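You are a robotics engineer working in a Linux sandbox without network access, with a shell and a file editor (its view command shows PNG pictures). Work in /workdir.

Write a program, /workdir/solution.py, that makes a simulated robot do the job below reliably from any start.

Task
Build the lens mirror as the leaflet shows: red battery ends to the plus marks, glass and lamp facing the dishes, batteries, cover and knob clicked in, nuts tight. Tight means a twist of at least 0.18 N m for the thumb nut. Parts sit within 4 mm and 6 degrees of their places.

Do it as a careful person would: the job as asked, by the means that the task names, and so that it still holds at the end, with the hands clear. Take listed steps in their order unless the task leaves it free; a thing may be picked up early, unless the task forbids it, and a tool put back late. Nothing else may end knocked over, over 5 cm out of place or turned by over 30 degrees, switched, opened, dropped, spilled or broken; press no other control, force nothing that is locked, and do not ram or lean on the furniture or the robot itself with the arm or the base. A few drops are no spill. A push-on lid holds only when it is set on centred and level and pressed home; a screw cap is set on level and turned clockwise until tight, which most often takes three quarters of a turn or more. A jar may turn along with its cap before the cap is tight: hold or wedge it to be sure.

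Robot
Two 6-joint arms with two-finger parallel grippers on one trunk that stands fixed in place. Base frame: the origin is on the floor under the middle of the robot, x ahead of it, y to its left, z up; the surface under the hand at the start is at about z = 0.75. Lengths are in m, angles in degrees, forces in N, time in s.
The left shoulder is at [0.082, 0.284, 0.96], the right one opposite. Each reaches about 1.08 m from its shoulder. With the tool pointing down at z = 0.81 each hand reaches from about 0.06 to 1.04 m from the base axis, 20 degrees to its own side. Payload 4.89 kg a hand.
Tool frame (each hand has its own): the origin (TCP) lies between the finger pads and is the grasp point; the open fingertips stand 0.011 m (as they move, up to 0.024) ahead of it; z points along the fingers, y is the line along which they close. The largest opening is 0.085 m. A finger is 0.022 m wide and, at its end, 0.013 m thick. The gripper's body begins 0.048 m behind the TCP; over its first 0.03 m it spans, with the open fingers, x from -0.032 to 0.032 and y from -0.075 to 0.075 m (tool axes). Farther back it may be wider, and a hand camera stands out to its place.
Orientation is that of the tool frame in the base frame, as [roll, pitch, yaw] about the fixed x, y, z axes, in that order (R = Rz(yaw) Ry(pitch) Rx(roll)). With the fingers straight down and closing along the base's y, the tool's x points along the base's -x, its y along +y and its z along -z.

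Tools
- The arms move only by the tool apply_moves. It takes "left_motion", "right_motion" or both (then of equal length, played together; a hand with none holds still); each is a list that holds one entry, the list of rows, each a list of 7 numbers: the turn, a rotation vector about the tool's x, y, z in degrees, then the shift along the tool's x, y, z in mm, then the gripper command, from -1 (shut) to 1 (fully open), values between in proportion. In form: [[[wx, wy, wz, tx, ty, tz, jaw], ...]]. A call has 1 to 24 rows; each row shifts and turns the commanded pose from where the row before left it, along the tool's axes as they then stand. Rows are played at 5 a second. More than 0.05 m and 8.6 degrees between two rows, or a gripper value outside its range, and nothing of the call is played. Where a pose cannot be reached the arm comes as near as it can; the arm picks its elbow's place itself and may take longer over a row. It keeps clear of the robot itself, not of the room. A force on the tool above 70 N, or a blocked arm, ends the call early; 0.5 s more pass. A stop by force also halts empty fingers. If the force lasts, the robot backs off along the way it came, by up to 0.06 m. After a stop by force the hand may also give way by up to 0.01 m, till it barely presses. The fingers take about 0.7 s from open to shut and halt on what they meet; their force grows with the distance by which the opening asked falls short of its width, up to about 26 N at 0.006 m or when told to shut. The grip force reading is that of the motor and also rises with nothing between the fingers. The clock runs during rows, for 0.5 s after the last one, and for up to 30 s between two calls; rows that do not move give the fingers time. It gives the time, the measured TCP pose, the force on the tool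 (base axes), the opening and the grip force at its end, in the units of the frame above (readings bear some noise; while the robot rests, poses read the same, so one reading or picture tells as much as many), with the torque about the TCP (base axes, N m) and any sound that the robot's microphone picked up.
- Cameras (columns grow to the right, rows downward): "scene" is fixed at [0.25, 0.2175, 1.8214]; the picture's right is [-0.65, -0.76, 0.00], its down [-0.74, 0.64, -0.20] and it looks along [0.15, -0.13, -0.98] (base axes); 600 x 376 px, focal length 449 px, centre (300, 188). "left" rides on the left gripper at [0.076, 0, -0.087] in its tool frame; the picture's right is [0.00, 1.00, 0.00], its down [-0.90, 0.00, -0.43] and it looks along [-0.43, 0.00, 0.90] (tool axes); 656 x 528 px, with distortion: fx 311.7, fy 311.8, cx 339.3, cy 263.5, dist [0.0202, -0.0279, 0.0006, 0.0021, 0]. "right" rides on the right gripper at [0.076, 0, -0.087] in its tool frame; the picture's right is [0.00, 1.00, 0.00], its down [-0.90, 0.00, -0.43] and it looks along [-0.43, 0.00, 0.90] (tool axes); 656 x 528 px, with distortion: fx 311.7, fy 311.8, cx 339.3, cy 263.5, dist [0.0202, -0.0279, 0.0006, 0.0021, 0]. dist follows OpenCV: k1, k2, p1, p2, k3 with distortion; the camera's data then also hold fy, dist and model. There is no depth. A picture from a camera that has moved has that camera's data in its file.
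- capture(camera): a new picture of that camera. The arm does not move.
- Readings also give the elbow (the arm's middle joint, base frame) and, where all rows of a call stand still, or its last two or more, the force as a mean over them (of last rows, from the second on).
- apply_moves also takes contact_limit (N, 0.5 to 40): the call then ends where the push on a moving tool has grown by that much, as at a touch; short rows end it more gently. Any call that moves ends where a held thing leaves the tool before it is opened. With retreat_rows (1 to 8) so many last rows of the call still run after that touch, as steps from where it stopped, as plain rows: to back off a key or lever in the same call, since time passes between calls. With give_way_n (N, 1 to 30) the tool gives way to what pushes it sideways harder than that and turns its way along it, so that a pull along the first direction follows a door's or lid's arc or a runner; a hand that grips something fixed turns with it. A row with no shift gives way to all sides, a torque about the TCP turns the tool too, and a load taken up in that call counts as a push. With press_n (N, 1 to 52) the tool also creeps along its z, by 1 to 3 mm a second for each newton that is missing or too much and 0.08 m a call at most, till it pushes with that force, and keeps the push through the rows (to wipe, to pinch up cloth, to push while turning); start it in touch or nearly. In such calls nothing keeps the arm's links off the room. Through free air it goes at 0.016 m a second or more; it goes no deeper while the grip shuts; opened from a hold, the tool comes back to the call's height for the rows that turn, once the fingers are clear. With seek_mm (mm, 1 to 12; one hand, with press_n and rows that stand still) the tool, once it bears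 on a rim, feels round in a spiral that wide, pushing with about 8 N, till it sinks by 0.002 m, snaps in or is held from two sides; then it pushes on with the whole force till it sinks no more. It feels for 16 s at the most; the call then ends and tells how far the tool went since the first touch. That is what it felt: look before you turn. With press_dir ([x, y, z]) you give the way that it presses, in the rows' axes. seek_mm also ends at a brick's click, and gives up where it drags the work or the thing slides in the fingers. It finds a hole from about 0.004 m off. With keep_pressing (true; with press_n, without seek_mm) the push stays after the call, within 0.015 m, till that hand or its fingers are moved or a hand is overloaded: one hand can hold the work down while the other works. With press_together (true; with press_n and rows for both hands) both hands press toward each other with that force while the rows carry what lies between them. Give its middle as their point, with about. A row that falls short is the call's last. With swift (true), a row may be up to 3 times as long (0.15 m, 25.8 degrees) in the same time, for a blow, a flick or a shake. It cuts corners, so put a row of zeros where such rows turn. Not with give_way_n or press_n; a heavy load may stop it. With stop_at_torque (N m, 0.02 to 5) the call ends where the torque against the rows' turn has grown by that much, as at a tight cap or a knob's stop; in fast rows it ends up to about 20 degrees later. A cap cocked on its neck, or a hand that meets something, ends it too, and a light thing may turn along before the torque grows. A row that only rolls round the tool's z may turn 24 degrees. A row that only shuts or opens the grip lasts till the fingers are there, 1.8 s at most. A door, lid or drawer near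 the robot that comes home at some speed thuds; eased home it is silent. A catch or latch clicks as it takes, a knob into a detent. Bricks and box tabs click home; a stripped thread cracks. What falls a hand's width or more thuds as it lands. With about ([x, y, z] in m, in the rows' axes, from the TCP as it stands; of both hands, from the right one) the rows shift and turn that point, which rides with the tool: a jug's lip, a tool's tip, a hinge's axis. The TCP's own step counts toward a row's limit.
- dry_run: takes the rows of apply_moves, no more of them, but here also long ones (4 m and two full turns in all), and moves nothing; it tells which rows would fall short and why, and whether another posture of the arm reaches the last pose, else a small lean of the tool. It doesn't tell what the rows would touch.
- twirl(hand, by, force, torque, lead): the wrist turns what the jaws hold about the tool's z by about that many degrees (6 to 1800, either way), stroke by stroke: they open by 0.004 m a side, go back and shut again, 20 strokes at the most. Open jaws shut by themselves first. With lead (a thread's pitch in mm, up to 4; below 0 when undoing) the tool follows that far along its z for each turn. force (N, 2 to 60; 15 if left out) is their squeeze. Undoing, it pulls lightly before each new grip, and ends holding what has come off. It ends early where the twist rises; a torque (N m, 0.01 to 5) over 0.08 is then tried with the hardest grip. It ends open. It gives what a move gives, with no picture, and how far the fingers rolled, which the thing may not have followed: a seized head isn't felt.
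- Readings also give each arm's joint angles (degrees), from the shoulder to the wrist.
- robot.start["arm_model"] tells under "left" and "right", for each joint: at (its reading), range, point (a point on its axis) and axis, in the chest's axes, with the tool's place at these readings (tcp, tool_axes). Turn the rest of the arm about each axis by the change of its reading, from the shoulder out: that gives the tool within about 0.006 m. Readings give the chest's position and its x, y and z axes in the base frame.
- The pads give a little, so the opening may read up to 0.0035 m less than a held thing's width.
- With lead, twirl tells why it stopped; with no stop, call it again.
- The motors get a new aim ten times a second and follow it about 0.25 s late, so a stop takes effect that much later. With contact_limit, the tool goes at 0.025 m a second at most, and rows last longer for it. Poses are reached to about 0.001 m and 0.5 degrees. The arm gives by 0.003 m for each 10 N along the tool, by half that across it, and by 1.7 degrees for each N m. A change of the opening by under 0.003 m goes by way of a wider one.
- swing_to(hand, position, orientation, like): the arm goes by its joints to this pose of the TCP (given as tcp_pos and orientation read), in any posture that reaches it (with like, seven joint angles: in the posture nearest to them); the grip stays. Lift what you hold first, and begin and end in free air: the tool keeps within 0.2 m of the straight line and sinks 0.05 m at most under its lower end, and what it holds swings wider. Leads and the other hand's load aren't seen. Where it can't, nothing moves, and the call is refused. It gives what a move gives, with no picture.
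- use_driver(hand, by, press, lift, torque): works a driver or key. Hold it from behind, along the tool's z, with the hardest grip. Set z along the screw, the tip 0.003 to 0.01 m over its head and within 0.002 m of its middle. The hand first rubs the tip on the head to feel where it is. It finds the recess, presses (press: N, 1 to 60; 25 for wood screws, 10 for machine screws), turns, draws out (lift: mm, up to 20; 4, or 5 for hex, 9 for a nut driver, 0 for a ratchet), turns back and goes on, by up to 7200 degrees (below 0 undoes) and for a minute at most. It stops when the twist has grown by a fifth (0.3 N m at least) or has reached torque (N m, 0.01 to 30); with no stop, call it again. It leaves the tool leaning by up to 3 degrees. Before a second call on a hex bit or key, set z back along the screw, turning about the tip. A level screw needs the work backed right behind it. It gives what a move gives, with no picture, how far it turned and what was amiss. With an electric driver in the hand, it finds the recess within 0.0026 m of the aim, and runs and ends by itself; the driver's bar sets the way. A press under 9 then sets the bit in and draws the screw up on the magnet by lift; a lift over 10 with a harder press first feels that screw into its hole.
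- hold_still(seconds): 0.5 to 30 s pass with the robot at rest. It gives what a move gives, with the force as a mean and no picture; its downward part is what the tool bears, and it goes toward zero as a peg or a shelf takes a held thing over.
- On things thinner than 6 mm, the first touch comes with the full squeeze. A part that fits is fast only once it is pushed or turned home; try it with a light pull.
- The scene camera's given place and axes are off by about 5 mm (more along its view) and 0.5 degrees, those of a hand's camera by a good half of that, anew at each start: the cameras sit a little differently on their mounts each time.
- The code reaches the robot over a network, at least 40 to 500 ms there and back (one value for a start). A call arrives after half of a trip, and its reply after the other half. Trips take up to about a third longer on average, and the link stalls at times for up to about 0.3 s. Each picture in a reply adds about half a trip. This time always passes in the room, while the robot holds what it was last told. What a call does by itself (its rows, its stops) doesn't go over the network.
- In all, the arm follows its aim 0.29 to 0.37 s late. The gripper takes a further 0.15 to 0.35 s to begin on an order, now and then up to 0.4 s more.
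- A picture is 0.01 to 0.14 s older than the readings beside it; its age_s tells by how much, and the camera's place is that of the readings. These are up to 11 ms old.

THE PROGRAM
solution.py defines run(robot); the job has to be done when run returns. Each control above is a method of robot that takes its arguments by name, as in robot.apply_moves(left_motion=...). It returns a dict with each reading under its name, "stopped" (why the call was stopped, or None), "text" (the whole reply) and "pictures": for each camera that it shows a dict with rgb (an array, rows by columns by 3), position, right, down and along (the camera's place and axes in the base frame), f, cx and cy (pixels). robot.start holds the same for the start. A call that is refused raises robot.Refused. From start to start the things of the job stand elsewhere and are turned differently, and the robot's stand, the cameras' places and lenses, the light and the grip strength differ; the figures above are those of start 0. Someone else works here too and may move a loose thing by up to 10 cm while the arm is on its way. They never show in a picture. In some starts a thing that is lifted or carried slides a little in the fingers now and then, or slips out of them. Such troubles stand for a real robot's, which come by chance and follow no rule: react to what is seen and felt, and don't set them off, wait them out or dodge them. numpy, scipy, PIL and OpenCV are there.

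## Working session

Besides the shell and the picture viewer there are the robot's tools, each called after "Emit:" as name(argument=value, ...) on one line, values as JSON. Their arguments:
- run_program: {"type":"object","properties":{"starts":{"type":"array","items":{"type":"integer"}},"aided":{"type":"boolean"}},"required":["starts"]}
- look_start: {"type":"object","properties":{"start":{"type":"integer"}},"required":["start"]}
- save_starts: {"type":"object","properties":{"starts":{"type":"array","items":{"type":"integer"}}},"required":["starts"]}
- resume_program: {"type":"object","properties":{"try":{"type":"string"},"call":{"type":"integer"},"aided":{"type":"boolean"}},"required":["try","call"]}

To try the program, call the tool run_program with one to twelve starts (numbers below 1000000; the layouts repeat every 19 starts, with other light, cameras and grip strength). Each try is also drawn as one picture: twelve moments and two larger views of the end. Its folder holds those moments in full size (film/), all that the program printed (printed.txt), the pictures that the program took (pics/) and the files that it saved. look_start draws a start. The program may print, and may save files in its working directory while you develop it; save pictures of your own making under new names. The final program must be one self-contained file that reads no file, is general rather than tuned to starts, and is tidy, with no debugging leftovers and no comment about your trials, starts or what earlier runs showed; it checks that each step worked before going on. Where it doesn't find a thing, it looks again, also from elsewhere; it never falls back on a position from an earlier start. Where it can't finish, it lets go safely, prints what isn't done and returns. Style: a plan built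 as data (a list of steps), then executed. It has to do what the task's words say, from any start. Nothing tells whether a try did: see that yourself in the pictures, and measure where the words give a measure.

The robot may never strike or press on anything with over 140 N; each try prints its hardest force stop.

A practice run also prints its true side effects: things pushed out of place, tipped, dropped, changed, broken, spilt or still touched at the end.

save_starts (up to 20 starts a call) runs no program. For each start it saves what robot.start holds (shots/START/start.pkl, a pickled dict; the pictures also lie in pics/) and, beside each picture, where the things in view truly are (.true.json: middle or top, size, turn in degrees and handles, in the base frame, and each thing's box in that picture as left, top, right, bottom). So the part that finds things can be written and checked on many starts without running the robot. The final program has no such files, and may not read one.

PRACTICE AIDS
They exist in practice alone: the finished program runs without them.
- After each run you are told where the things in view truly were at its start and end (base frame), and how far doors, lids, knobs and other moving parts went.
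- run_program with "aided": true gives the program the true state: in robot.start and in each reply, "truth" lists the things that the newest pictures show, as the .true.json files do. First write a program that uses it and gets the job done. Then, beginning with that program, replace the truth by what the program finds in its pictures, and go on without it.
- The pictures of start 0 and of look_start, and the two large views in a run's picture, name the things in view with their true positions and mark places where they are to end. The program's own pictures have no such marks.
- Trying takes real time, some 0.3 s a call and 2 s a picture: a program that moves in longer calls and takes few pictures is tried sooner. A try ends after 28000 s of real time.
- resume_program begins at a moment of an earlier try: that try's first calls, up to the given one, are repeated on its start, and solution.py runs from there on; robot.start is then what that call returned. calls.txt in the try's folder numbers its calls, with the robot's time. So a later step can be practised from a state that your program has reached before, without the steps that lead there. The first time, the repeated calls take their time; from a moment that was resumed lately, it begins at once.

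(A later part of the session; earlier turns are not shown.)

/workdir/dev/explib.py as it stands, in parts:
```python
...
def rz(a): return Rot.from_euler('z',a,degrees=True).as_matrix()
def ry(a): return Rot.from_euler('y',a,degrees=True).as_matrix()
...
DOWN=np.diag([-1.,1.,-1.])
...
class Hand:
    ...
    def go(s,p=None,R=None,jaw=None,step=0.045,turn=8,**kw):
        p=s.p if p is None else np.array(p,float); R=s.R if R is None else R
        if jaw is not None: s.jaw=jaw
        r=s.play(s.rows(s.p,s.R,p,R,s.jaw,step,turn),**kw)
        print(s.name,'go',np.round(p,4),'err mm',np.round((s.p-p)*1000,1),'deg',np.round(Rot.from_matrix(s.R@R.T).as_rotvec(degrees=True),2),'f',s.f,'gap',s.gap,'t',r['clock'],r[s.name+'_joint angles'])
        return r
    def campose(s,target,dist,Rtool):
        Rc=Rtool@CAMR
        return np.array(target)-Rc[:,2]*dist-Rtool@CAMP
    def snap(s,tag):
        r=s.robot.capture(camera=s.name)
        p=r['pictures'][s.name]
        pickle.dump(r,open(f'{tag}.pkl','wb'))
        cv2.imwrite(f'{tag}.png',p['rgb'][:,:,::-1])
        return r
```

Emit:
run_program(starts=[0], aided=true)

```text
start 0: the program ran to its end; ended at 28 s after 21 calls; force stops 0; side effects: none; picture: runs/003_start0/film.png
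truly, at the start (base frame, m): grooved post middle [0.518, 0.284, 0.853], turned -90.0 degrees; lens dish middle [0.368, -0.33, 0.758], turned -101.0 degrees; grooved post middle [0.518, 0.214, 0.853], turned -90.0 degrees; lens dish middle [0.296, 0.026, 0.762], turned 116.0 degrees; round mirror middle [0.518, -0.183, 0.819], turned -90.0 degrees; lamp bar middle [0.481, -0.277, 0.763], turned 91.0 degrees; battery middle [0.447, 0.398, 0.757], turned -158.0 degrees; battery middle [0.31, 0.116, 0.763], turned 71.0 degrees; battery middle [0.517, 0.003, 0.763], turned -171.0 degrees; thumb nut middle [0.616, 0.028, 0.757], turned 40.0 degrees; thumb nut middle [0.478, 0.221, 0.763], turned -144.0 degrees; battery cover middle [0.358, 0.415, 0.758], turned -132.0 degrees; dimmer knob middle [0.44, -0.201, 0.763], turned -171.0 degrees; mirror leaflet middle [0.807, -0.009, 0.883], turned -95.0 degrees; mirror foot middle [0.423, 0.029, 0.775], turned -90.0 degrees; mirror board middle [0.433, 0.029, 0.766], turned -90.0 degrees
truly, at the end (base frame, m): grooved post middle [0.518, 0.284, 0.853], turned -90.0 degrees; lens dish middle [0.368, -0.33, 0.758], turned -101.0 degrees; grooved post middle [0.518, 0.214, 0.853], turned -90.0 degrees; lens dish middle [0.296, 0.026, 0.762], turned 116.0 degrees; round mirror middle [0.518, -0.183, 0.819], turned -90.0 degrees; lamp bar middle [0.481, -0.277, 0.763], turned 91.0 degrees; battery middle [0.447, 0.398, 0.757], turned -158.0 degrees; battery middle [0.31, 0.116, 0.763], turned 71.0 degrees; battery middle [0.517, 0.003, 0.763], turned -171.0 degrees; thumb nut middle [0.616, 0.028, 0.757], turned 40.0 degrees; thumb nut middle [0.478, 0.221, 0.763], turned -144.0 degrees; battery cover middle [0.358,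 0.415, 0.758], turned -132.0 degrees; dimmer knob middle [0.44, -0.201, 0.763], turned -171.0 degrees; mirror leaflet middle [0.807, -0.009, 0.883], turned -95.0 degrees; mirror board middle [0.433, 0.029, 0.766], turned -90.0 degrees; wipes box middle [0.463, 0.53, 0.758], turned -95.0 degrees
hest axes', 'truth', 'pictures'])
clock: 1.8
left_tcp_pos: [0.4992, 0.4994, 1.1008]
left_orientation: [-179.8, 0.2, -180.0]
left_ft_force: [0.2, 0.2, 0.0]
left_ft_torque: [0.03, 0.0, 0.04]
left_finger_gap: 0.0853
left_gripper_force: 0.0
left_joint angles: [-27.9, -8.8, 0.0, 104.3, 95.5, 89.8, -27.9]
left_elbow: [0.0065, 0.3844, 1.3777]
right_tcp_pos: [0.6076, -0.0735, 1.0304]
right_orientation: [-180.0, 0.0, -180.0]
right_ft_force: [-0.4, -0.6, 0.4]
right_ft_torque: [0.0, 0.04, -0.01]
right_finger_gap: 0.0853
right_gripper_force: 0.0
right_joint angles: [20.4, 20.8, 0.0, 81.7, 102.5, 90.0, 20.4]
right_elbow: [0.1986, -0.3612, 1.3573]
left joints allow a turn about the tool's z of: [140.0, -200.0]
chest position: [0.0, 0.0, 0.9598]
chest axes: [[1.0, 0.0001, -0.0001], [-0.0001, 1.0, 0.0], [0.0001, 0.0, 1.0]]
right go [0.5849 0.0081 1.0395] err mm [-0.1 -0.8 -0.6] deg [-0.  -0.  -0.2] f [-0.1 -0.5 -0.7] gap 0.0853 t 3.8 [35.0, 17.8, 0.0, 97.4, 141.7, 110.6, 35.3]
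dict_keys(['stopped', 'text', 'taken', 'truth', 'pictures'])
taken
right go [0.8029 0.0994 1.052 ] err mm [-0.9  1.5  0.7] deg [-0.07  0.21 -0.25] f [-0.4  0.  -0.1] gap 0.0853 t 6.5 [31.6, 49.0, 0.0, 45.3, 121.5, 109.0, 32.1]
right go [ 0.7933 -0.0102  1.052 ] err mm [ 1.1 -0.2 -0. ] deg [ 0.23 -0.22  0.56] f [ 0.   0.  -0.2] gap 0.0853 t 8.6 [24.3, 36.8, 0.0, 67.4, 134.1, 105.1, 24.8]
right go [ 0.7837 -0.1197  1.052 ] err mm [0.1 0.5 0.6] deg [-0.17  0.01  0.09] f [ 0.  -0.1 -0.5] gap 0.0853 t 10.7 [16.3, 28.3, 0.0, 81.2, 140.6, 101.5, 17.9]
right go [0.7581 0.1033 0.9741] err mm [ 0.6 -0.6 -0.7] deg [-0.09 -0.09 -0.25] f [-0.2 -0.1  0.9] gap 0.0853 t 13.5 [33.4, 46.2, 0.0, 62.1, 135.2, 110.0, 33.8]
right go [ 0.7485 -0.0062  0.9741] err mm [ 0.1  2.1 -0.3] deg [-0.01 -0.1  -0.2 ] f [-0.4 -0.7 -0.1] gap 0.0853 t 16.5 [26.5, 36.2, 0.0, 80.3, 145.6, 106.6, 27.3]
right go [ 0.7389 -0.1158  0.9741] err mm [ 1.  -1.9  0.5] deg [0.44 0.16 0.47] f [ 0.3 -0.6  0. ] gap 0.0853 t 18.8 [17.3, 28.0, 0.0, 94.2, 153.2, 101.3, 18.8]
right go [0.7232 0.1064 0.9134] err mm [-0.2 -0.5 -2. ] deg [-0.31  0.33 -0.32] f [ 0.1  0.5 -0.2] gap 0.0853 t 22.3 [35.2, 46.5, 0.0, 71.0, 143.4, 110.8, 35.6]
right go [ 0.7136 -0.0032  0.9134] err mm [-0.   0.3  1. ] deg [ 0.08 -0.01  0.15] f [0.  0.1 0. ] gap 0.0853 t 25.3 [27.9, 37.1, 0.0, 88.7, 154.6, 107.1, 28.3]
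right go [ 0.704  -0.1128  0.9134] err mm [ 0.1  0.6 -0.6] deg [ 0.24 -0.12  0.26] f [ 0.5 -0.2  0.4] gap 0.0853 t 27.4 [19.0, 29.9, 0.0, 102.4, 163.2, 102.5, 20.3]
```

```bash
cd /workdir; ls runs/003_start0 runs/003_start0/*/; cat runs/003_start0/calls.txt | head -30; head -c 5000 runs/003_start0/printed.txt
```

```text
runs/003_start0:
calls.txt
film
film.png
leaf_00.pkl
leaf_00.png
leaf_01.pkl
leaf_01.png
leaf_02.pkl
leaf_02.png
leaf_10.pkl
leaf_10.png
leaf_11.pkl
leaf_11.png
leaf_12.pkl
leaf_12.png
leaf_20.pkl
leaf_20.png
leaf_21.pkl
leaf_21.png
leaf_22.pkl
leaf_22.png
leaf_all.pkl
leaf_all.png
pics
printed.txt
solution.py

runs/003_start0/film/:
00_0s.png
01_0s.png
02_7s.png
03_7s.png
04_14s.png
05_14s.png
06_19s.png
07_19s.png
08_25s.png
09_25s.png
10_28s.png
11_28s.png

runs/003_start0/pics/:
000_left.json
000_left.png
000_right.json
000_right.png
000_scene.json
000_scene.png
003_right.json
003_right.png
006_right.json
006_right.png
008_right.json
008_right.png
010_right.json
010_right.png
013_right.json
013_right.png
015_right.json
015_right.png
018_right.json
018_right.png
020_right.json
020_right.png
023_right.json
023_right.png
025_right.json
025_right.png
1 1.8 s apply_moves
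2 3.8 s apply_moves
3 4.1 s capture
4 6.5 s apply_moves
5 6.8 s capture
6 8.6 s apply_moves
7 8.9 s capture
8 10.7 s apply_moves
9 11.1 s capture
10 13.5 s apply_moves
11 13.9 s capture
12 16.5 s apply_moves
13 16.9 s capture
14 18.8 s apply_moves
15 19.1 s capture
16 22.3 s apply_moves
17 22.7 s capture
18 25.3 s apply_moves
19 25.6 s capture
20 27.4 s apply_moves
21 27.7 s capture
[{"name": "grooved post", "centre": [0.518, 0.284, 0.853], "size": [0.018, 0.02, 0.187], "yaw": -90.0, "tilt": 0, "foot_top_z": [0.76, 0.947]}, {"name": "lens dish", "centre": [0.368, -0.33, 0.758], "size": [0.038, 0.038, 0.016], "yaw": -101.0, "tilt": 0, "foot_top_z": [0.75, 0.766]}, {"name": "grooved post", "centre": [0.518, 0.214, 0.853], "size": [0.018, 0.02, 0.187], "yaw": -90.0, "tilt": 0, "foot_top_z": [0.76, 0.947]}, {"name": "lens dish", "centre": [0.296, 0.026, 0.762], "size": [0.038, 0.038, 0.016], "yaw": 116.0, "tilt": 14, "foot_top_z": [0.748, 0.776]}, {"name": "round mirror", "centre": [0.518, -0.183, 0.819], "size": [0.141, 0.012, 0.119], "yaw": -90.0, "tilt": 0, "foot_top_z": [0.76, 0.879]}, {"name": "lamp bar", "centre": [0.481, -0.277, 0.763], "size": [0.176, 0.03, 0.014], "yaw": 91.0, "tilt": 0, "foot_top_z": [0.756, 0.77]}, {"name": "battery", "centre": [0.447, 0.398, 0.757], "size": [0.014, 0.05, 0.014], "yaw": -158.0, "tilt": 0, "foot_top_z": [0.75, 0.764]}, {"name": "battery", "centre": [0.31, 0.116, 0.763], "size": [0.014, 0.05, 0.014], "yaw": 71.0, "tilt": 11, "foot_top_z": [0.755, 0.771]}, {"name": "battery", "centre": [0.517, 0.003, 0.763], "size": [0.014, 0.05, 0.014], "yaw": -171.0, "tilt": 11, "foot_top_z": [0.755, 0.771]}, {"name": "thumb nut", "centre": [0.616, 0.028, 0.757], "size": [0.026, 0.026, 0.014], "yaw": 40.0, "tilt": 0, "foot_top_z": [0.75, 0.764]}, {"name":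 "thumb nut", "centre": [0.478, 0.221, 0.763], "size": [0.026, 0.026, 0.014], "yaw": -144.0, "tilt": 0, "foot_top_z": [0.756, 0.77]}, {"name": "battery cover", "centre": [0.358, 0.415, 0.758], "size": [0.08, 0.06, 0.017], "yaw": -132.0, "tilt": 0, "foot_top_z": [0.75, 0.767]}, {"name": "dimmer knob", "centre": [0.44, -0.201, 0.763], "size": [0.022, 0.022, 0.015], "yaw": -171.0, "tilt": 0, "foot_top_z": [0.756, 0.771]}, {"name": "mirror leaflet", "centre": [0.807, -0.009, 0.883], "size": [0.42, 0.193, 0.265], "yaw": -95.0, "tilt": 0, "foot_top_z": [0.75, 1.015]}, {"name": "mirror foot", "centre": [0.423, 0.029, 0.775], "size": [0.184, 0.138, 0.037], "yaw": -90.0, "tilt": 0, "foot_top_z": [0.756, 0.793]}, {"name": "mirror board", "centre": [0.433, 0.029, 0.766], "size": [0.616, 0.256, 0.032], "yaw": -90.0, "tilt": 0, "foot_top_z": [0.75, 0.782]}]
left go [0.5 0.5 1.1] err mm [-0.8 -0.6  0.8] deg [-0.2 -0.2 -0. ] f [0.2 0.2 0. ] gap 0.0853 t 1.8 [-27.9, -8.8, 0.0, 104.3, 95.5, 89.8, -27.9]
dict_keys(['stopped', 'text', 'clock', 'left_tcp_pos', 'left_orientation', 'left_ft_force', 'left_ft_torque', 'left_finger_gap', 'left_gripper_force', 'left_joint angles', 'left_elbow', 'right_tcp_pos', 'right_orientation', 'right_ft_force', 'right_ft_torque', 'right_finger_gap', 'right_gripper_force', 'right_joint angles', 'right_elbow', "left joints allow a turn about the tool's z of", 'chest position', 'chest axes', 'truth', 'pictures'])
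clock: 1.8
left_tcp_pos: [0.4992, 0.4994, 1.1008]
left_orientation: [-179.8, 0.2, -180.0]
left_ft_force: [0.2, 0.2, 0.0]
left_ft_torque: [0.03, 0.0, 0.04]
left_finger_gap: 0.0853
left_gripper_force: 0.0
left_joint angles: [-27.9, -8.8, 0.0, 104.3, 95.5, 89.8, -27.9]
left_elbow: [0.0065, 0.3844, 1.3777]
right_tcp_pos: [0.6076, -0.0735, 1.0304]
right_orientation: [-180.0, 0.0, -180.0]
right_ft_force: [-0.4, -0.6, 0.4]
right_ft_torque: [0.0, 0.04, -0.01]
right_finger_gap: 0.0853
right_gripper_force: 0.0
right_joint angles: [20.4, 20.8, 0.0, 81.7, 102.5, 90.0, 20.4]
right_elbow: [0.1986, -0.3612, 1.3573]
left joints allow a turn about the tool's z of: [140.0, -200.0]
chest position: [0.0, 0.0, 0.9598]
chest axes: [[1.0, 0.0001, -0.0001], [-0.0001, 1.0, 0.0], [0.0001, 0.0, 1.0]]
right go [0.5849 0.0081 1.0395] err mm [-0.1 -0.8 -0.6] deg [-0.  -0.  -0.2] f [-0.1 -0.5 -0.7] gap 0.0853 t 3.8 [35.0, 17.8, 0.0, 97.4, 141.7, 110.6, 35.3]
dict_keys(['stopped', 'text', 'taken', 'truth', 'pictures'])
taken
right go [0.8029 0.0994 1.052 ] err mm [-0.9  1.5  0.7] deg [-0.07  0.21 -0.25] f [-0.4  0.  -0.1] gap 0.0853 t 6.5 [31.6, 49.0, 0.0, 45.3, 121.5, 109.0, 32.1]
right go [ 0.7933 -0.0102  1.052 ] err mm [ 1.1 -0.2 -0. ] deg [ 0.23 -0.22  0.56] f [ 0.   0.  -0.2] gap 0.0853 t 8.6 [24.3, 36.8, 0.0, 67.4, 134.1, 105.1, 24.8]
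right go [ 0.7837 -0.1197  1.052 ] err mm [0.1 0.5 0.6] deg [-0.17  0.01  0.09] f [ 0.  -0.1 -0.5] gap 0.0853 t 10.7 [16.3, 28.3, 0.0, 81.2, 140.6, 101.5, 17.9]
right go [0.7581 0.1033 0.9741] err mm [ 0.6 -0.6 -0.7] deg [-0.09 -0.09 -0.25] f [-0.2 -0.1  0.9] gap 0.0853 t 13.5 [33.4, 46.2, 0.0, 62.1, 135.2, 110.0, 33.8]
right go [ 0.7485 -0.0062  0.9741] err mm [ 0.1  2.1 -0.3] deg [-0.01 -0.1  -0.2 ] f [-0.4 -0.7 -0.1] gap 0.0853 t 16.5 [26.5, 36.2, 0.0, 80.3, 145.6, 106.6, 27.3]
right go [ 0.7389 -0.1158  0.9741] err mm [ 1.  -1.9  0.5] deg [0.44 0.16 0.47] f [ 0.3 -0.6  0. ] gap 0.0853 t 18.8 [17.3, 28.0, 0.0, 94.2, 153.2, 101.3, 18.8]
right go [0.7232 0.1064 0.9134] err mm [-0.2 -0.5 -2. ] deg [-0.31  0.33 -0.32] f [ 0.1  0.5 -0.2] gap 0.0853 t 22.3 [35.2, 46.5, 0.0, 71.0, 143.4, 110.
```

```bash
cd /workdir; python3 - <<'E'
import cv2,numpy as np,pickle
from scipy.spatial.transform import Rotation as Rot
d='runs/003_start0/'
im=cv2.imread(d+'leaf_all.png')[::-1,::-1]
cv2.imwrite('tmp/a.png',cv2.resize(im,None,fx=2,fy=2,interpolation=cv2.INTER_CUBIC))
for i in range(3):
    ims=[cv2.imread(d+f'leaf_{i}{j}.png')[::-1,::-1][170:] for j in range(3)]
    cv2.imwrite(f'tmp/l{i}.png',np.hstack(ims))
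E
```

```text
(no output)
```

View /workdir/tmp/a.png

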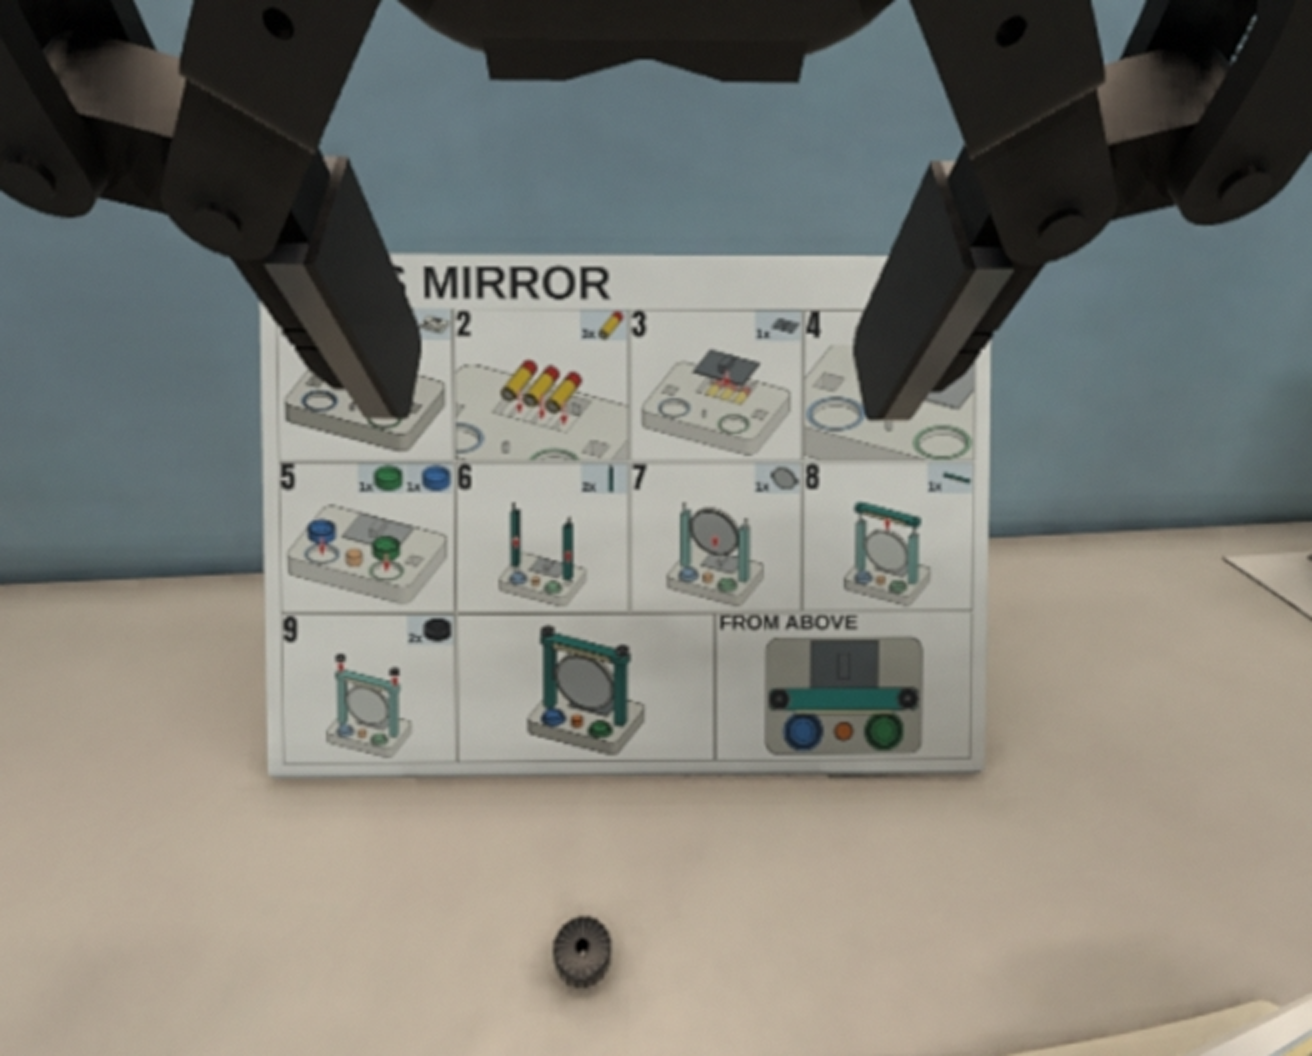

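View /workdir/tmp/l0.png

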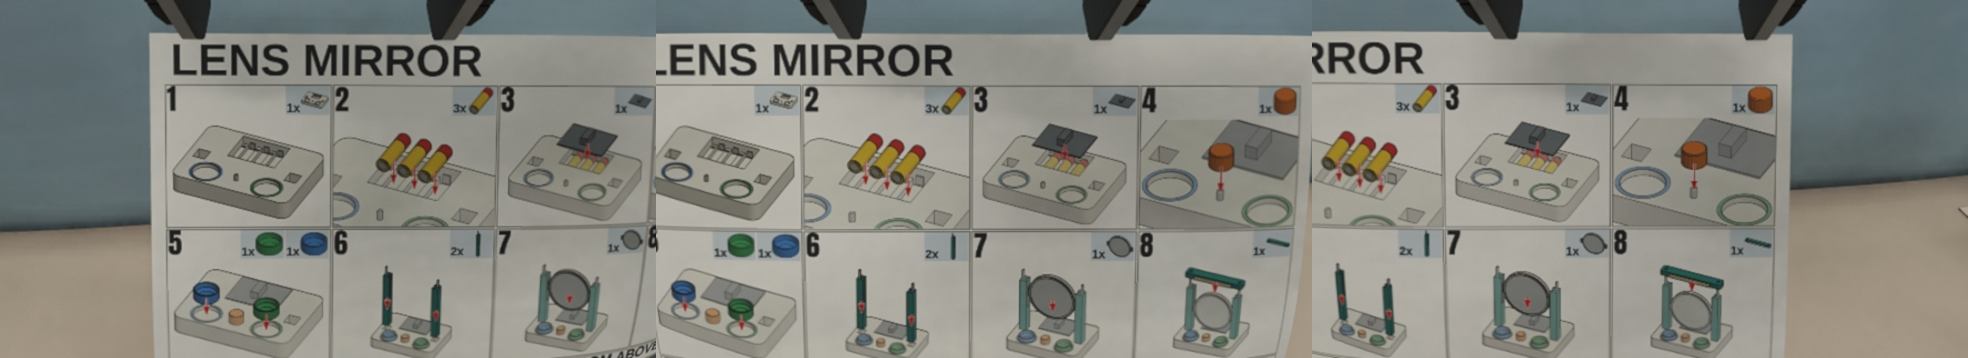

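View /workdir/tmp/l1.png

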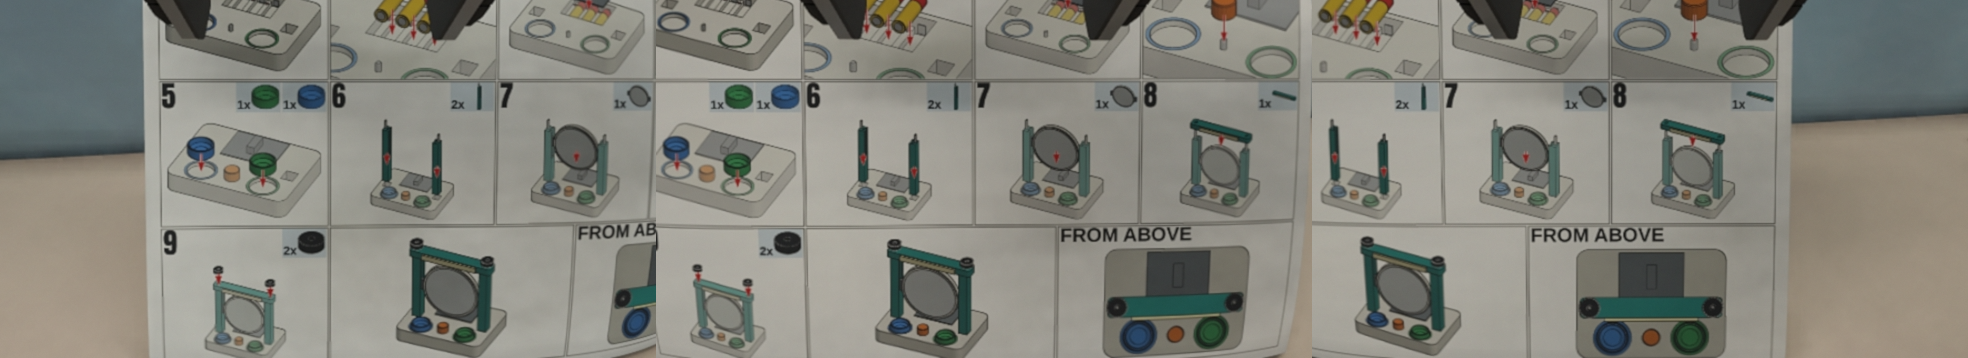

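View /workdir/tmp/l2.png

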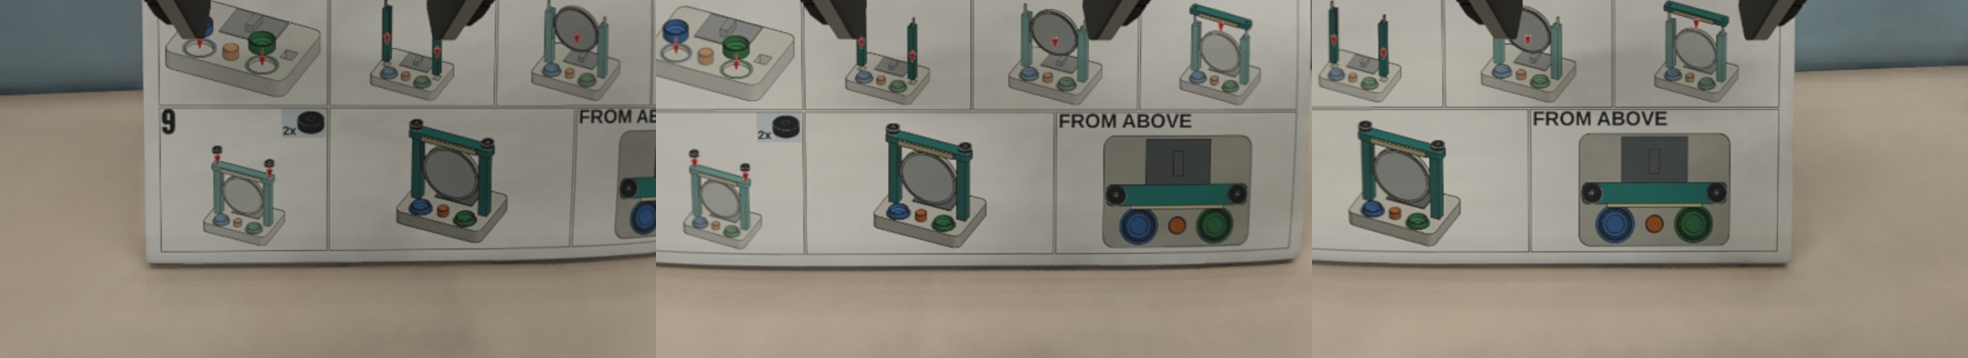

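```bash
cd /workdir; cat > dev/exp2.py <<'E'
def run(robot):
    L=Hand(robot,'left'); H=Hand(robot,'right')
    FLAT=ry(25.5)@DOWN
    def view(h,tag,c,d,R,safe=None):
        p=h.campose(c,d,R)
        if safe:
            h.go([h.p[0],h.p[1],safe]); h.go([p[0],p[1],safe],R)
        h.go(p,R); h.go(); h.snap(tag)
    view(H,'foot_top',[0.423,0.029,0.785],0.20,FLAT,1.02)
    view(H,'foot_bay',[0.455,0.029,0.785],0.15,FLAT)
    view(H,'foot_front',[0.38,0.029,0.785],0.15,FLAT)
    view(H,'foot_o1',[0.45,0.029,0.785],0.16,DOWN)
    view(H,'foot_o2',[0.45,0.029,0.785],0.16,ry(-20)@DOWN)
    view(H,'foot_o3',[0.44,0.029,0.785],0.18,ry(50)@DOWN)
    view(H,'foot_o4',[0.45,0.029,0.785],0.16,rz(80)@ry(-10)@DOWN,1.02)
    view(H,'knob',[0.44,-0.201,0.765],0.16,ry(10)@DOWN,1.02)
    view(H,'mirror_f',[0.518,-0.183,0.82],0.2,ry(-30)@DOWN,1.02)
    view(H,'mirror_t',[0.518,-0.183,0.86],0.16,FLAT,1.02)
    view(H,'mirror_b',[0.518,-0.183,0.82],0.22,ry(65)@DOWN,1.02)
    view(H,'bar',[0.481,-0.29,0.765],0.2,ry(-10)@DOWN,1.02)
    view(H,'bar2',[0.481,-0.30,0.765],0.18,rz(60)@ry(-10)@DOWN,1.02)
    view(H,'dish',[0.368,-0.33,0.76],0.15,DOWN,1.02)
    view(H,'dish2',[0.368,-0.33,0.76],0.15,FLAT)
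    H.go([0.45,-0.3,1.05],DOWN)
    view(L,'cover',[0.358,0.415,0.76],0.15,FLAT,1.05)
    view(L,'cover2',[0.358,0.415,0.76],0.15,ry(-20)@DOWN)
    view(L,'batt',[0.447,0.398,0.757],0.15,FLAT,1.05)
    view(L,'post_t',[0.518,0.25,0.94],0.16,FLAT,1.05)
    view(L,'post_f',[0.518,0.25,0.86],0.25,ry(-40)@DOWN,1.05)
    view(L,'post_s',[0.518,0.25,0.86],0.25,rz(-60)@ry(-35)@DOWN,1.05)
    view(L,'post_s2',[0.518,0.25,0.86],0.25,rz(50)@ry(-35)@DOWN,1.05)
    view(L,'nut',[0.616,0.028,0.76],0.15,FLAT,1.05)
    view(L,'cradle',[0.36,0.26,0.76],0.17,FLAT,1.05)
E
cat dev/explib.py dev/exp2.py > solution.py
```

```text
(no output)
```

Emit:
run_program(starts=[0], aided=true)

```text
start 0: the program ran to its end; ended at 164 s after 107 calls; force stops 0; side effects: none; picture: runs/004_start0/film.png
truly, at the start (base frame, m): grooved post middle [0.518, 0.284, 0.853], turned -90.0 degrees; lens dish middle [0.368, -0.33, 0.758], turned -101.0 degrees; grooved post middle [0.518, 0.214, 0.853], turned -90.0 degrees; lens dish middle [0.296, 0.026, 0.762], turned 116.0 degrees; round mirror middle [0.518, -0.183, 0.819], turned -90.0 degrees; lamp bar middle [0.481, -0.277, 0.763], turned 91.0 degrees; battery middle [0.447, 0.398, 0.757], turned -158.0 degrees; battery middle [0.31, 0.116, 0.763], turned 71.0 degrees; battery middle [0.517, 0.003, 0.763], turned -171.0 degrees; thumb nut middle [0.616, 0.028, 0.757], turned 40.0 degrees; thumb nut middle [0.478, 0.221, 0.763], turned -144.0 degrees; battery cover middle [0.358, 0.415, 0.758], turned -132.0 degrees; dimmer knob middle [0.44, -0.201, 0.763], turned -171.0 degrees; mirror leaflet middle [0.807, -0.009, 0.883], turned -95.0 degrees; mirror foot middle [0.423, 0.029, 0.775], turned -90.0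 degrees; mirror board middle [0.433, 0.029, 0.766], turned -90.0 degrees
truly, at the end (base frame, m): lens dish middle [0.368, -0.33, 0.758], turned -101.0 degrees; grooved post middle [0.518, 0.214, 0.853], turned -90.0 degrees; lens dish middle [0.296, 0.026, 0.762], turned 116.0 degrees; round mirror middle [0.518, -0.183, 0.819], turned -90.0 degrees; lamp bar middle [0.481, -0.277, 0.763], turned 91.0 degrees; battery middle [0.447, 0.398, 0.757], turned -158.0 degrees; battery middle [0.31, 0.116, 0.763], turned 71.0 degrees; battery middle [0.517, 0.003, 0.763], turned -171.0 degrees; thumb nut middle [0.616, 0.028, 0.757], turned 40.0 degrees; thumb nut middle [0.478, 0.221, 0.763], turned -144.0 degrees; battery cover middle [0.358, 0.415, 0.758], turned -132.0 degrees; dimmer knob middle [0.44, -0.201, 0.763], turned -171.0 degrees; mirror board middle [0.433, 0.029, 0.766], turned -90.0 degrees; mirror foot middle [0.423, 0.029, 0.775], turned -90.0 degrees; lens box middle [0.358, 0.535, 0.759], turned -86.0 degrees; wipes box middle [0.463, 0.53, 0.758], turned -95.0 degrees
truly, parts that move: brown mailer right inner wall turns from 90 (shut) to 0 (open) degrees: -0 at the start, -0 to -0 on the way, -0 at the end
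.   1.3 -0.3] deg [0. 0. 0.] f [ 0.  -0.1  0.6] gap 0.0853 t 131.7 [9.7, -32.0, 0.0, 144.2, 151.8, 96.0, 7.3]
left go [0.4653 0.3413 1.05  ] err mm [ 0.6 -1.4  1. ] deg [ 0.04 -0.26  0.27] f [-0.4 -0.6  0.6] gap 0.0853 t 134.4 [-30.1, -23.5, 0.0, 128.4, 105.3, 54.9, -89.8]
left go [0.4653 0.3413 0.9554] err mm [-1.3  0.4  0.5] deg [-0.   0.   0.1] f [ 0.3  0.4 -0.3] gap 0.0853 t 136.1 [-30.6, -16.4, 0.0, 139.3, 122.5, 55.0, -90.6]
left go [0.464  0.3417 0.9559] err mm [ 0.2 -0.2 -0.2] deg [ 0.14  0.36 -0.07] f [-0.6  0.5  0.2] gap 0.0853 t 137.4 [-30.3, -16.2, 0.0, 139.1, 122.4, 55.3, -90.4]
left go [0.4642 0.3415 1.05  ] err mm [ 0.1 -0.9  0.2] deg [ 0.04 -0.07  0.06] f [-0.2  1.3 -0.2] gap 0.0853 t 139.6 [-30.2, -23.4, 0.0, 128.2, 104.7, 55.3, -90.1]
left go [0.4502 0.1692 1.05  ] err mm [-0.4  1.   0.4] deg [-0.01 -0.63 -0.25] f [-0.2 -0.6  0.9] gap 0.0853 t 143.3 [33.3, -2.5, 0.0, 114.5, 117.4, 125.0, 81.5]
left go [0.4502 0.1692 0.9554] err mm [-0.8 -0.8 -0.3] deg [-0.1   0.19  0.16] f [ 0.2 -1.3  0.7] gap 0.0853 t 145.0 [33.3, 4.9, 0.0, 122.4, 131.8, 124.6, 82.1]
left go [0.4494 0.1684 0.9551] err mm [-0.1  0.1  0.3] deg [-0.05 -0.06 -0.06] f [-0.1 -0.7  0.1] gap 0.0853 t 146.1 [33.3, 4.9, 0.0, 122.4, 131.8, 124.5, 82.0]
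left go [0.4493 0.1685 1.05  ] err mm [0.9 0.5 0.2] deg [-0.13  0.   -0.06] f [ 0.2 -0.5 -0.7] gap 0.0853 t 148.3 [33.1, -2.3, 0.0, 113.9, 116.3, 124.4, 81.7]
left go [0.6471 0.028  1.05  ] err mm [ 0.3 -0.4 -1.4] deg [ 0.09  0.1  -0.04] f [ 0.5  0.5 -0.8] gap 0.0853 t 151.4 [19.9, 45.8, 0.0, 36.7, 58.1, 81.6, 18.1]
left go [0.6471 0.028  0.7988] err mm [-1.4  0.8 -0.5] deg [0.09 0.3  0.06] f [-0.5  0.3  0.2] gap 0.0853 t 153.5 [19.8, 52.1, 0.0, 62.5, 90.1, 81.6, 18.0]
left go [0.6457 0.0288 0.7983] err mm [0.2 0.  0.2] deg [ 0.  -0.2  0. ] f [ 0.2  0.5 -0.2] gap 0.0853 t 154.7 [19.8, 52.0, 0.0, 62.6, 90.3, 81.6, 18.1]
left go [0.6459 0.0288 1.05  ] err mm [ 0.4 -1.5 -0.1] deg [-0.09 -0.1   0.04] f [0.  0.1 1.1] gap 0.0853 t 157.3 [19.9, 45.4, 0.0, 37.1, 58.4, 81.6, 18.2]
left go [0.3911 0.26   1.05  ] err mm [-0.1  0.4 -0.1] deg [-0.18 -0.    0.19] f [ 0.3 -0.9  1. ] gap 0.0853 t 159.9 [3.2, -4.3, 0.0, 105.0, 75.2, 88.4, 2.9]
left go [0.3911 0.26   0.8188] err mm [-0.2  2.   0.4] deg [0.09 0.4  0.06] f [ 0.  -0.5  0. ] gap 0.0853 t 162.1 [3.1, 12.9, 0.0, 125.6, 112.7, 88.7, 2.9]
left go [0.3909 0.262  0.8192] err mm [-0.2  0.  -0.4] deg [ 0.  -0.3  0. ] f [-0.3  0.3  0.2] gap 0.0853 t 163.4 [3.1, 12.8, 0.0, 125.8, 113.0, 88.7, 2.9]
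```

```bash
cd /workdir; cat > dev/mont.py <<'E'
import sys,cv2,numpy as np
# mont.py out cols scale crop(x0,y0,x1,y1|-) files...
out,cols,sc,crop=sys.argv[1],int(sys.argv[2]),float(sys.argv[3]),sys.argv[4]
ims=[]
for f in sys.argv[5:]:
    im=cv2.imread(f)
    if crop!='-':
        x0,y0,x1,y1=map(int,crop.split(',')); im=im[y0:y1,x0:x1]
    im=cv2.resize(im,None,fx=sc,fy=sc,interpolation=cv2.INTER_CUBIC if sc>1 else cv2.INTER_AREA)
    cv2.putText(im,f.split('/')[-1][:-4],(4,16),0,0.55,(0,255,255),1)
    ims.append(im)
h=max(i.shape[0] for i in ims); w=max(i.shape[1] for i in ims)
ims=[np.pad(i,((0,h-i.shape[0]),(0,w-i.shape[1]),(0,0))) for i in ims]
while len(ims)%cols: ims.append(ims[0]*0)
cv2.imwrite(out,np.vstack([np.hstack(ims[i:i+cols]) for i in range(0,len(ims),cols)]))
E
d=runs/004_start0; python3 dev/mont.py tmp/a.png 2 1.6 110,100,570,400 $d/foot_{top,bay,front,o1,o2,o3}.png
```

```text
(no output)
```

View /workdir/tmp/a.png

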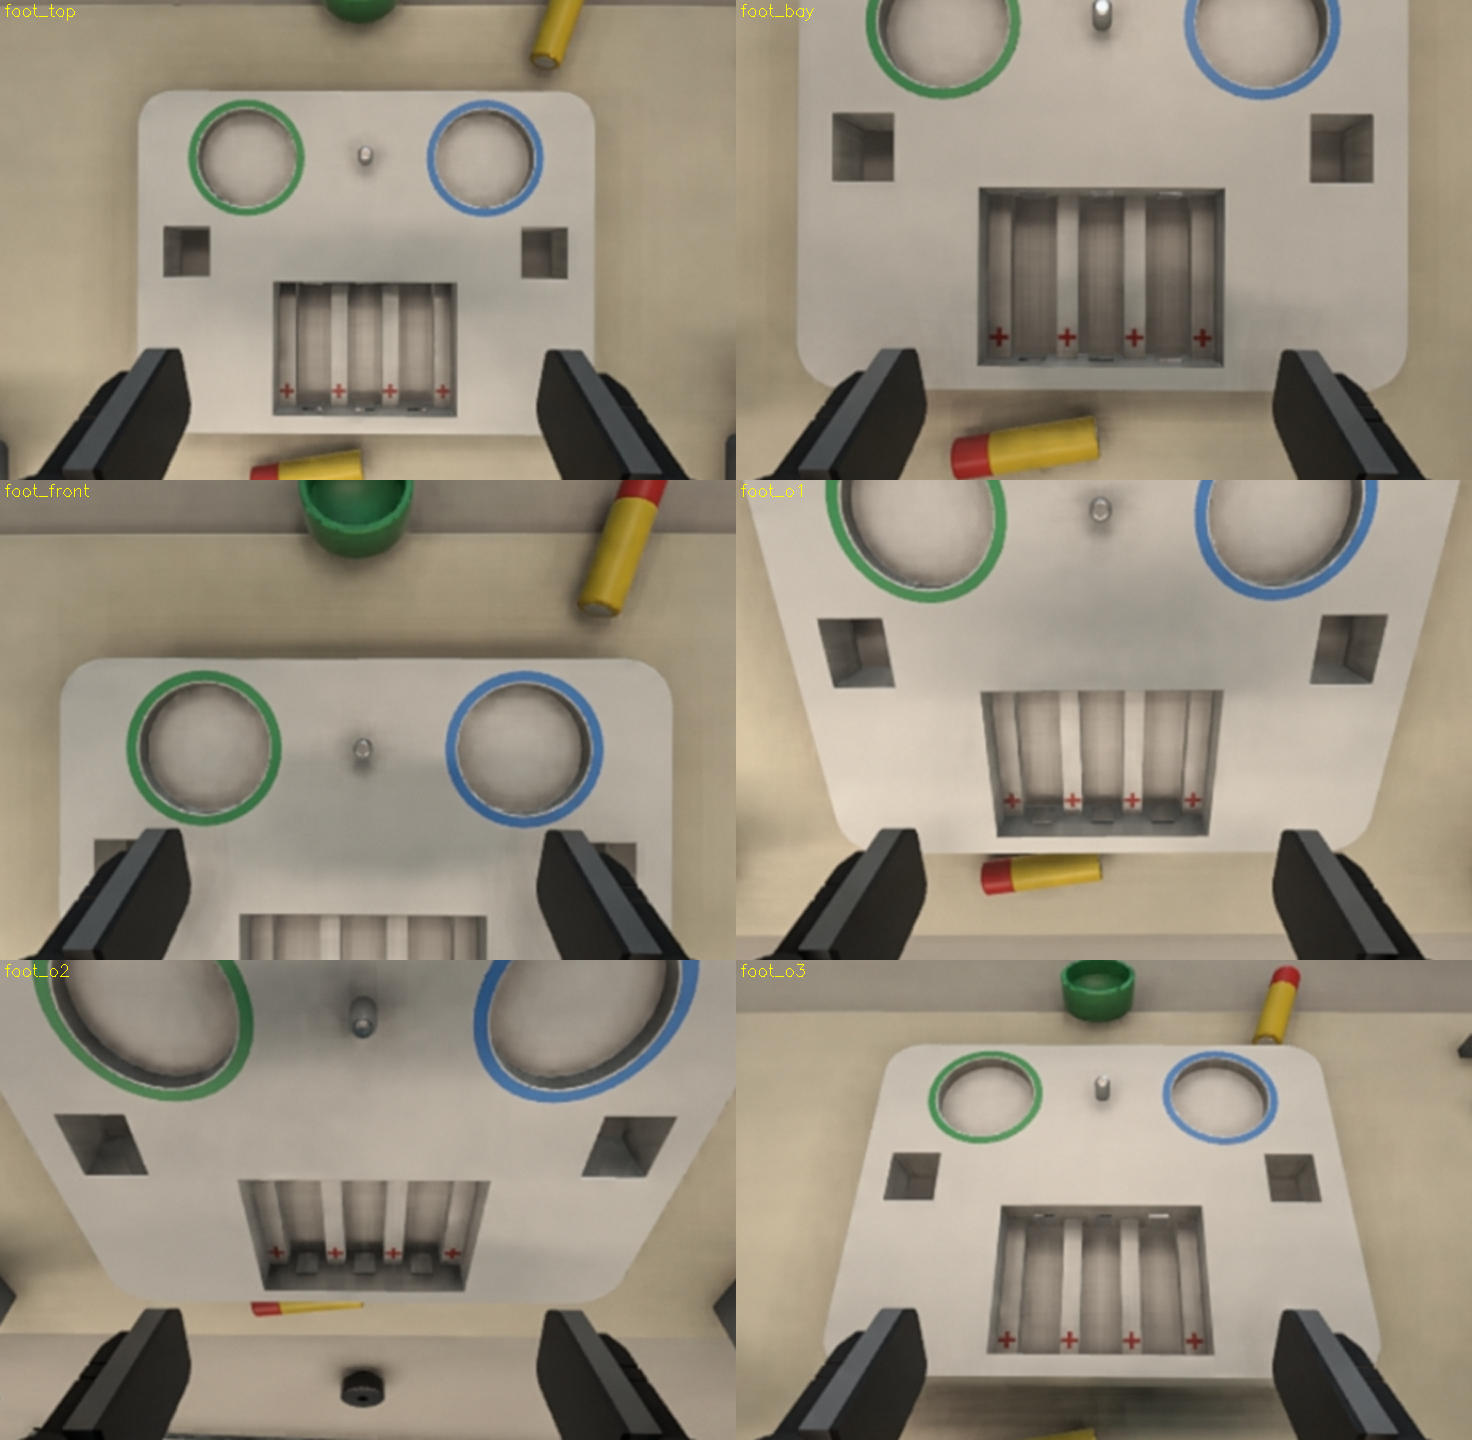

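```bash
cd /workdir; d=runs/004_start0; python3 dev/mont.py tmp/a.png 2 1.6 110,100,570,400 $d/{knob,mirror_f,mirror_t,mirror_b,bar,bar2}.png;  python3 dev/mont.py tmp/b.png 3 2.4 240,170,440,360 $d/{dish,dish2,cover,cover2,batt,nut}.png; python3 dev/mont.py tmp/c.png 3 1.5 180,60,500,440 $d/{post_t,post_f,post_s,post_s2,cradle,foot_o4}.png
```

```text
(no output)
```

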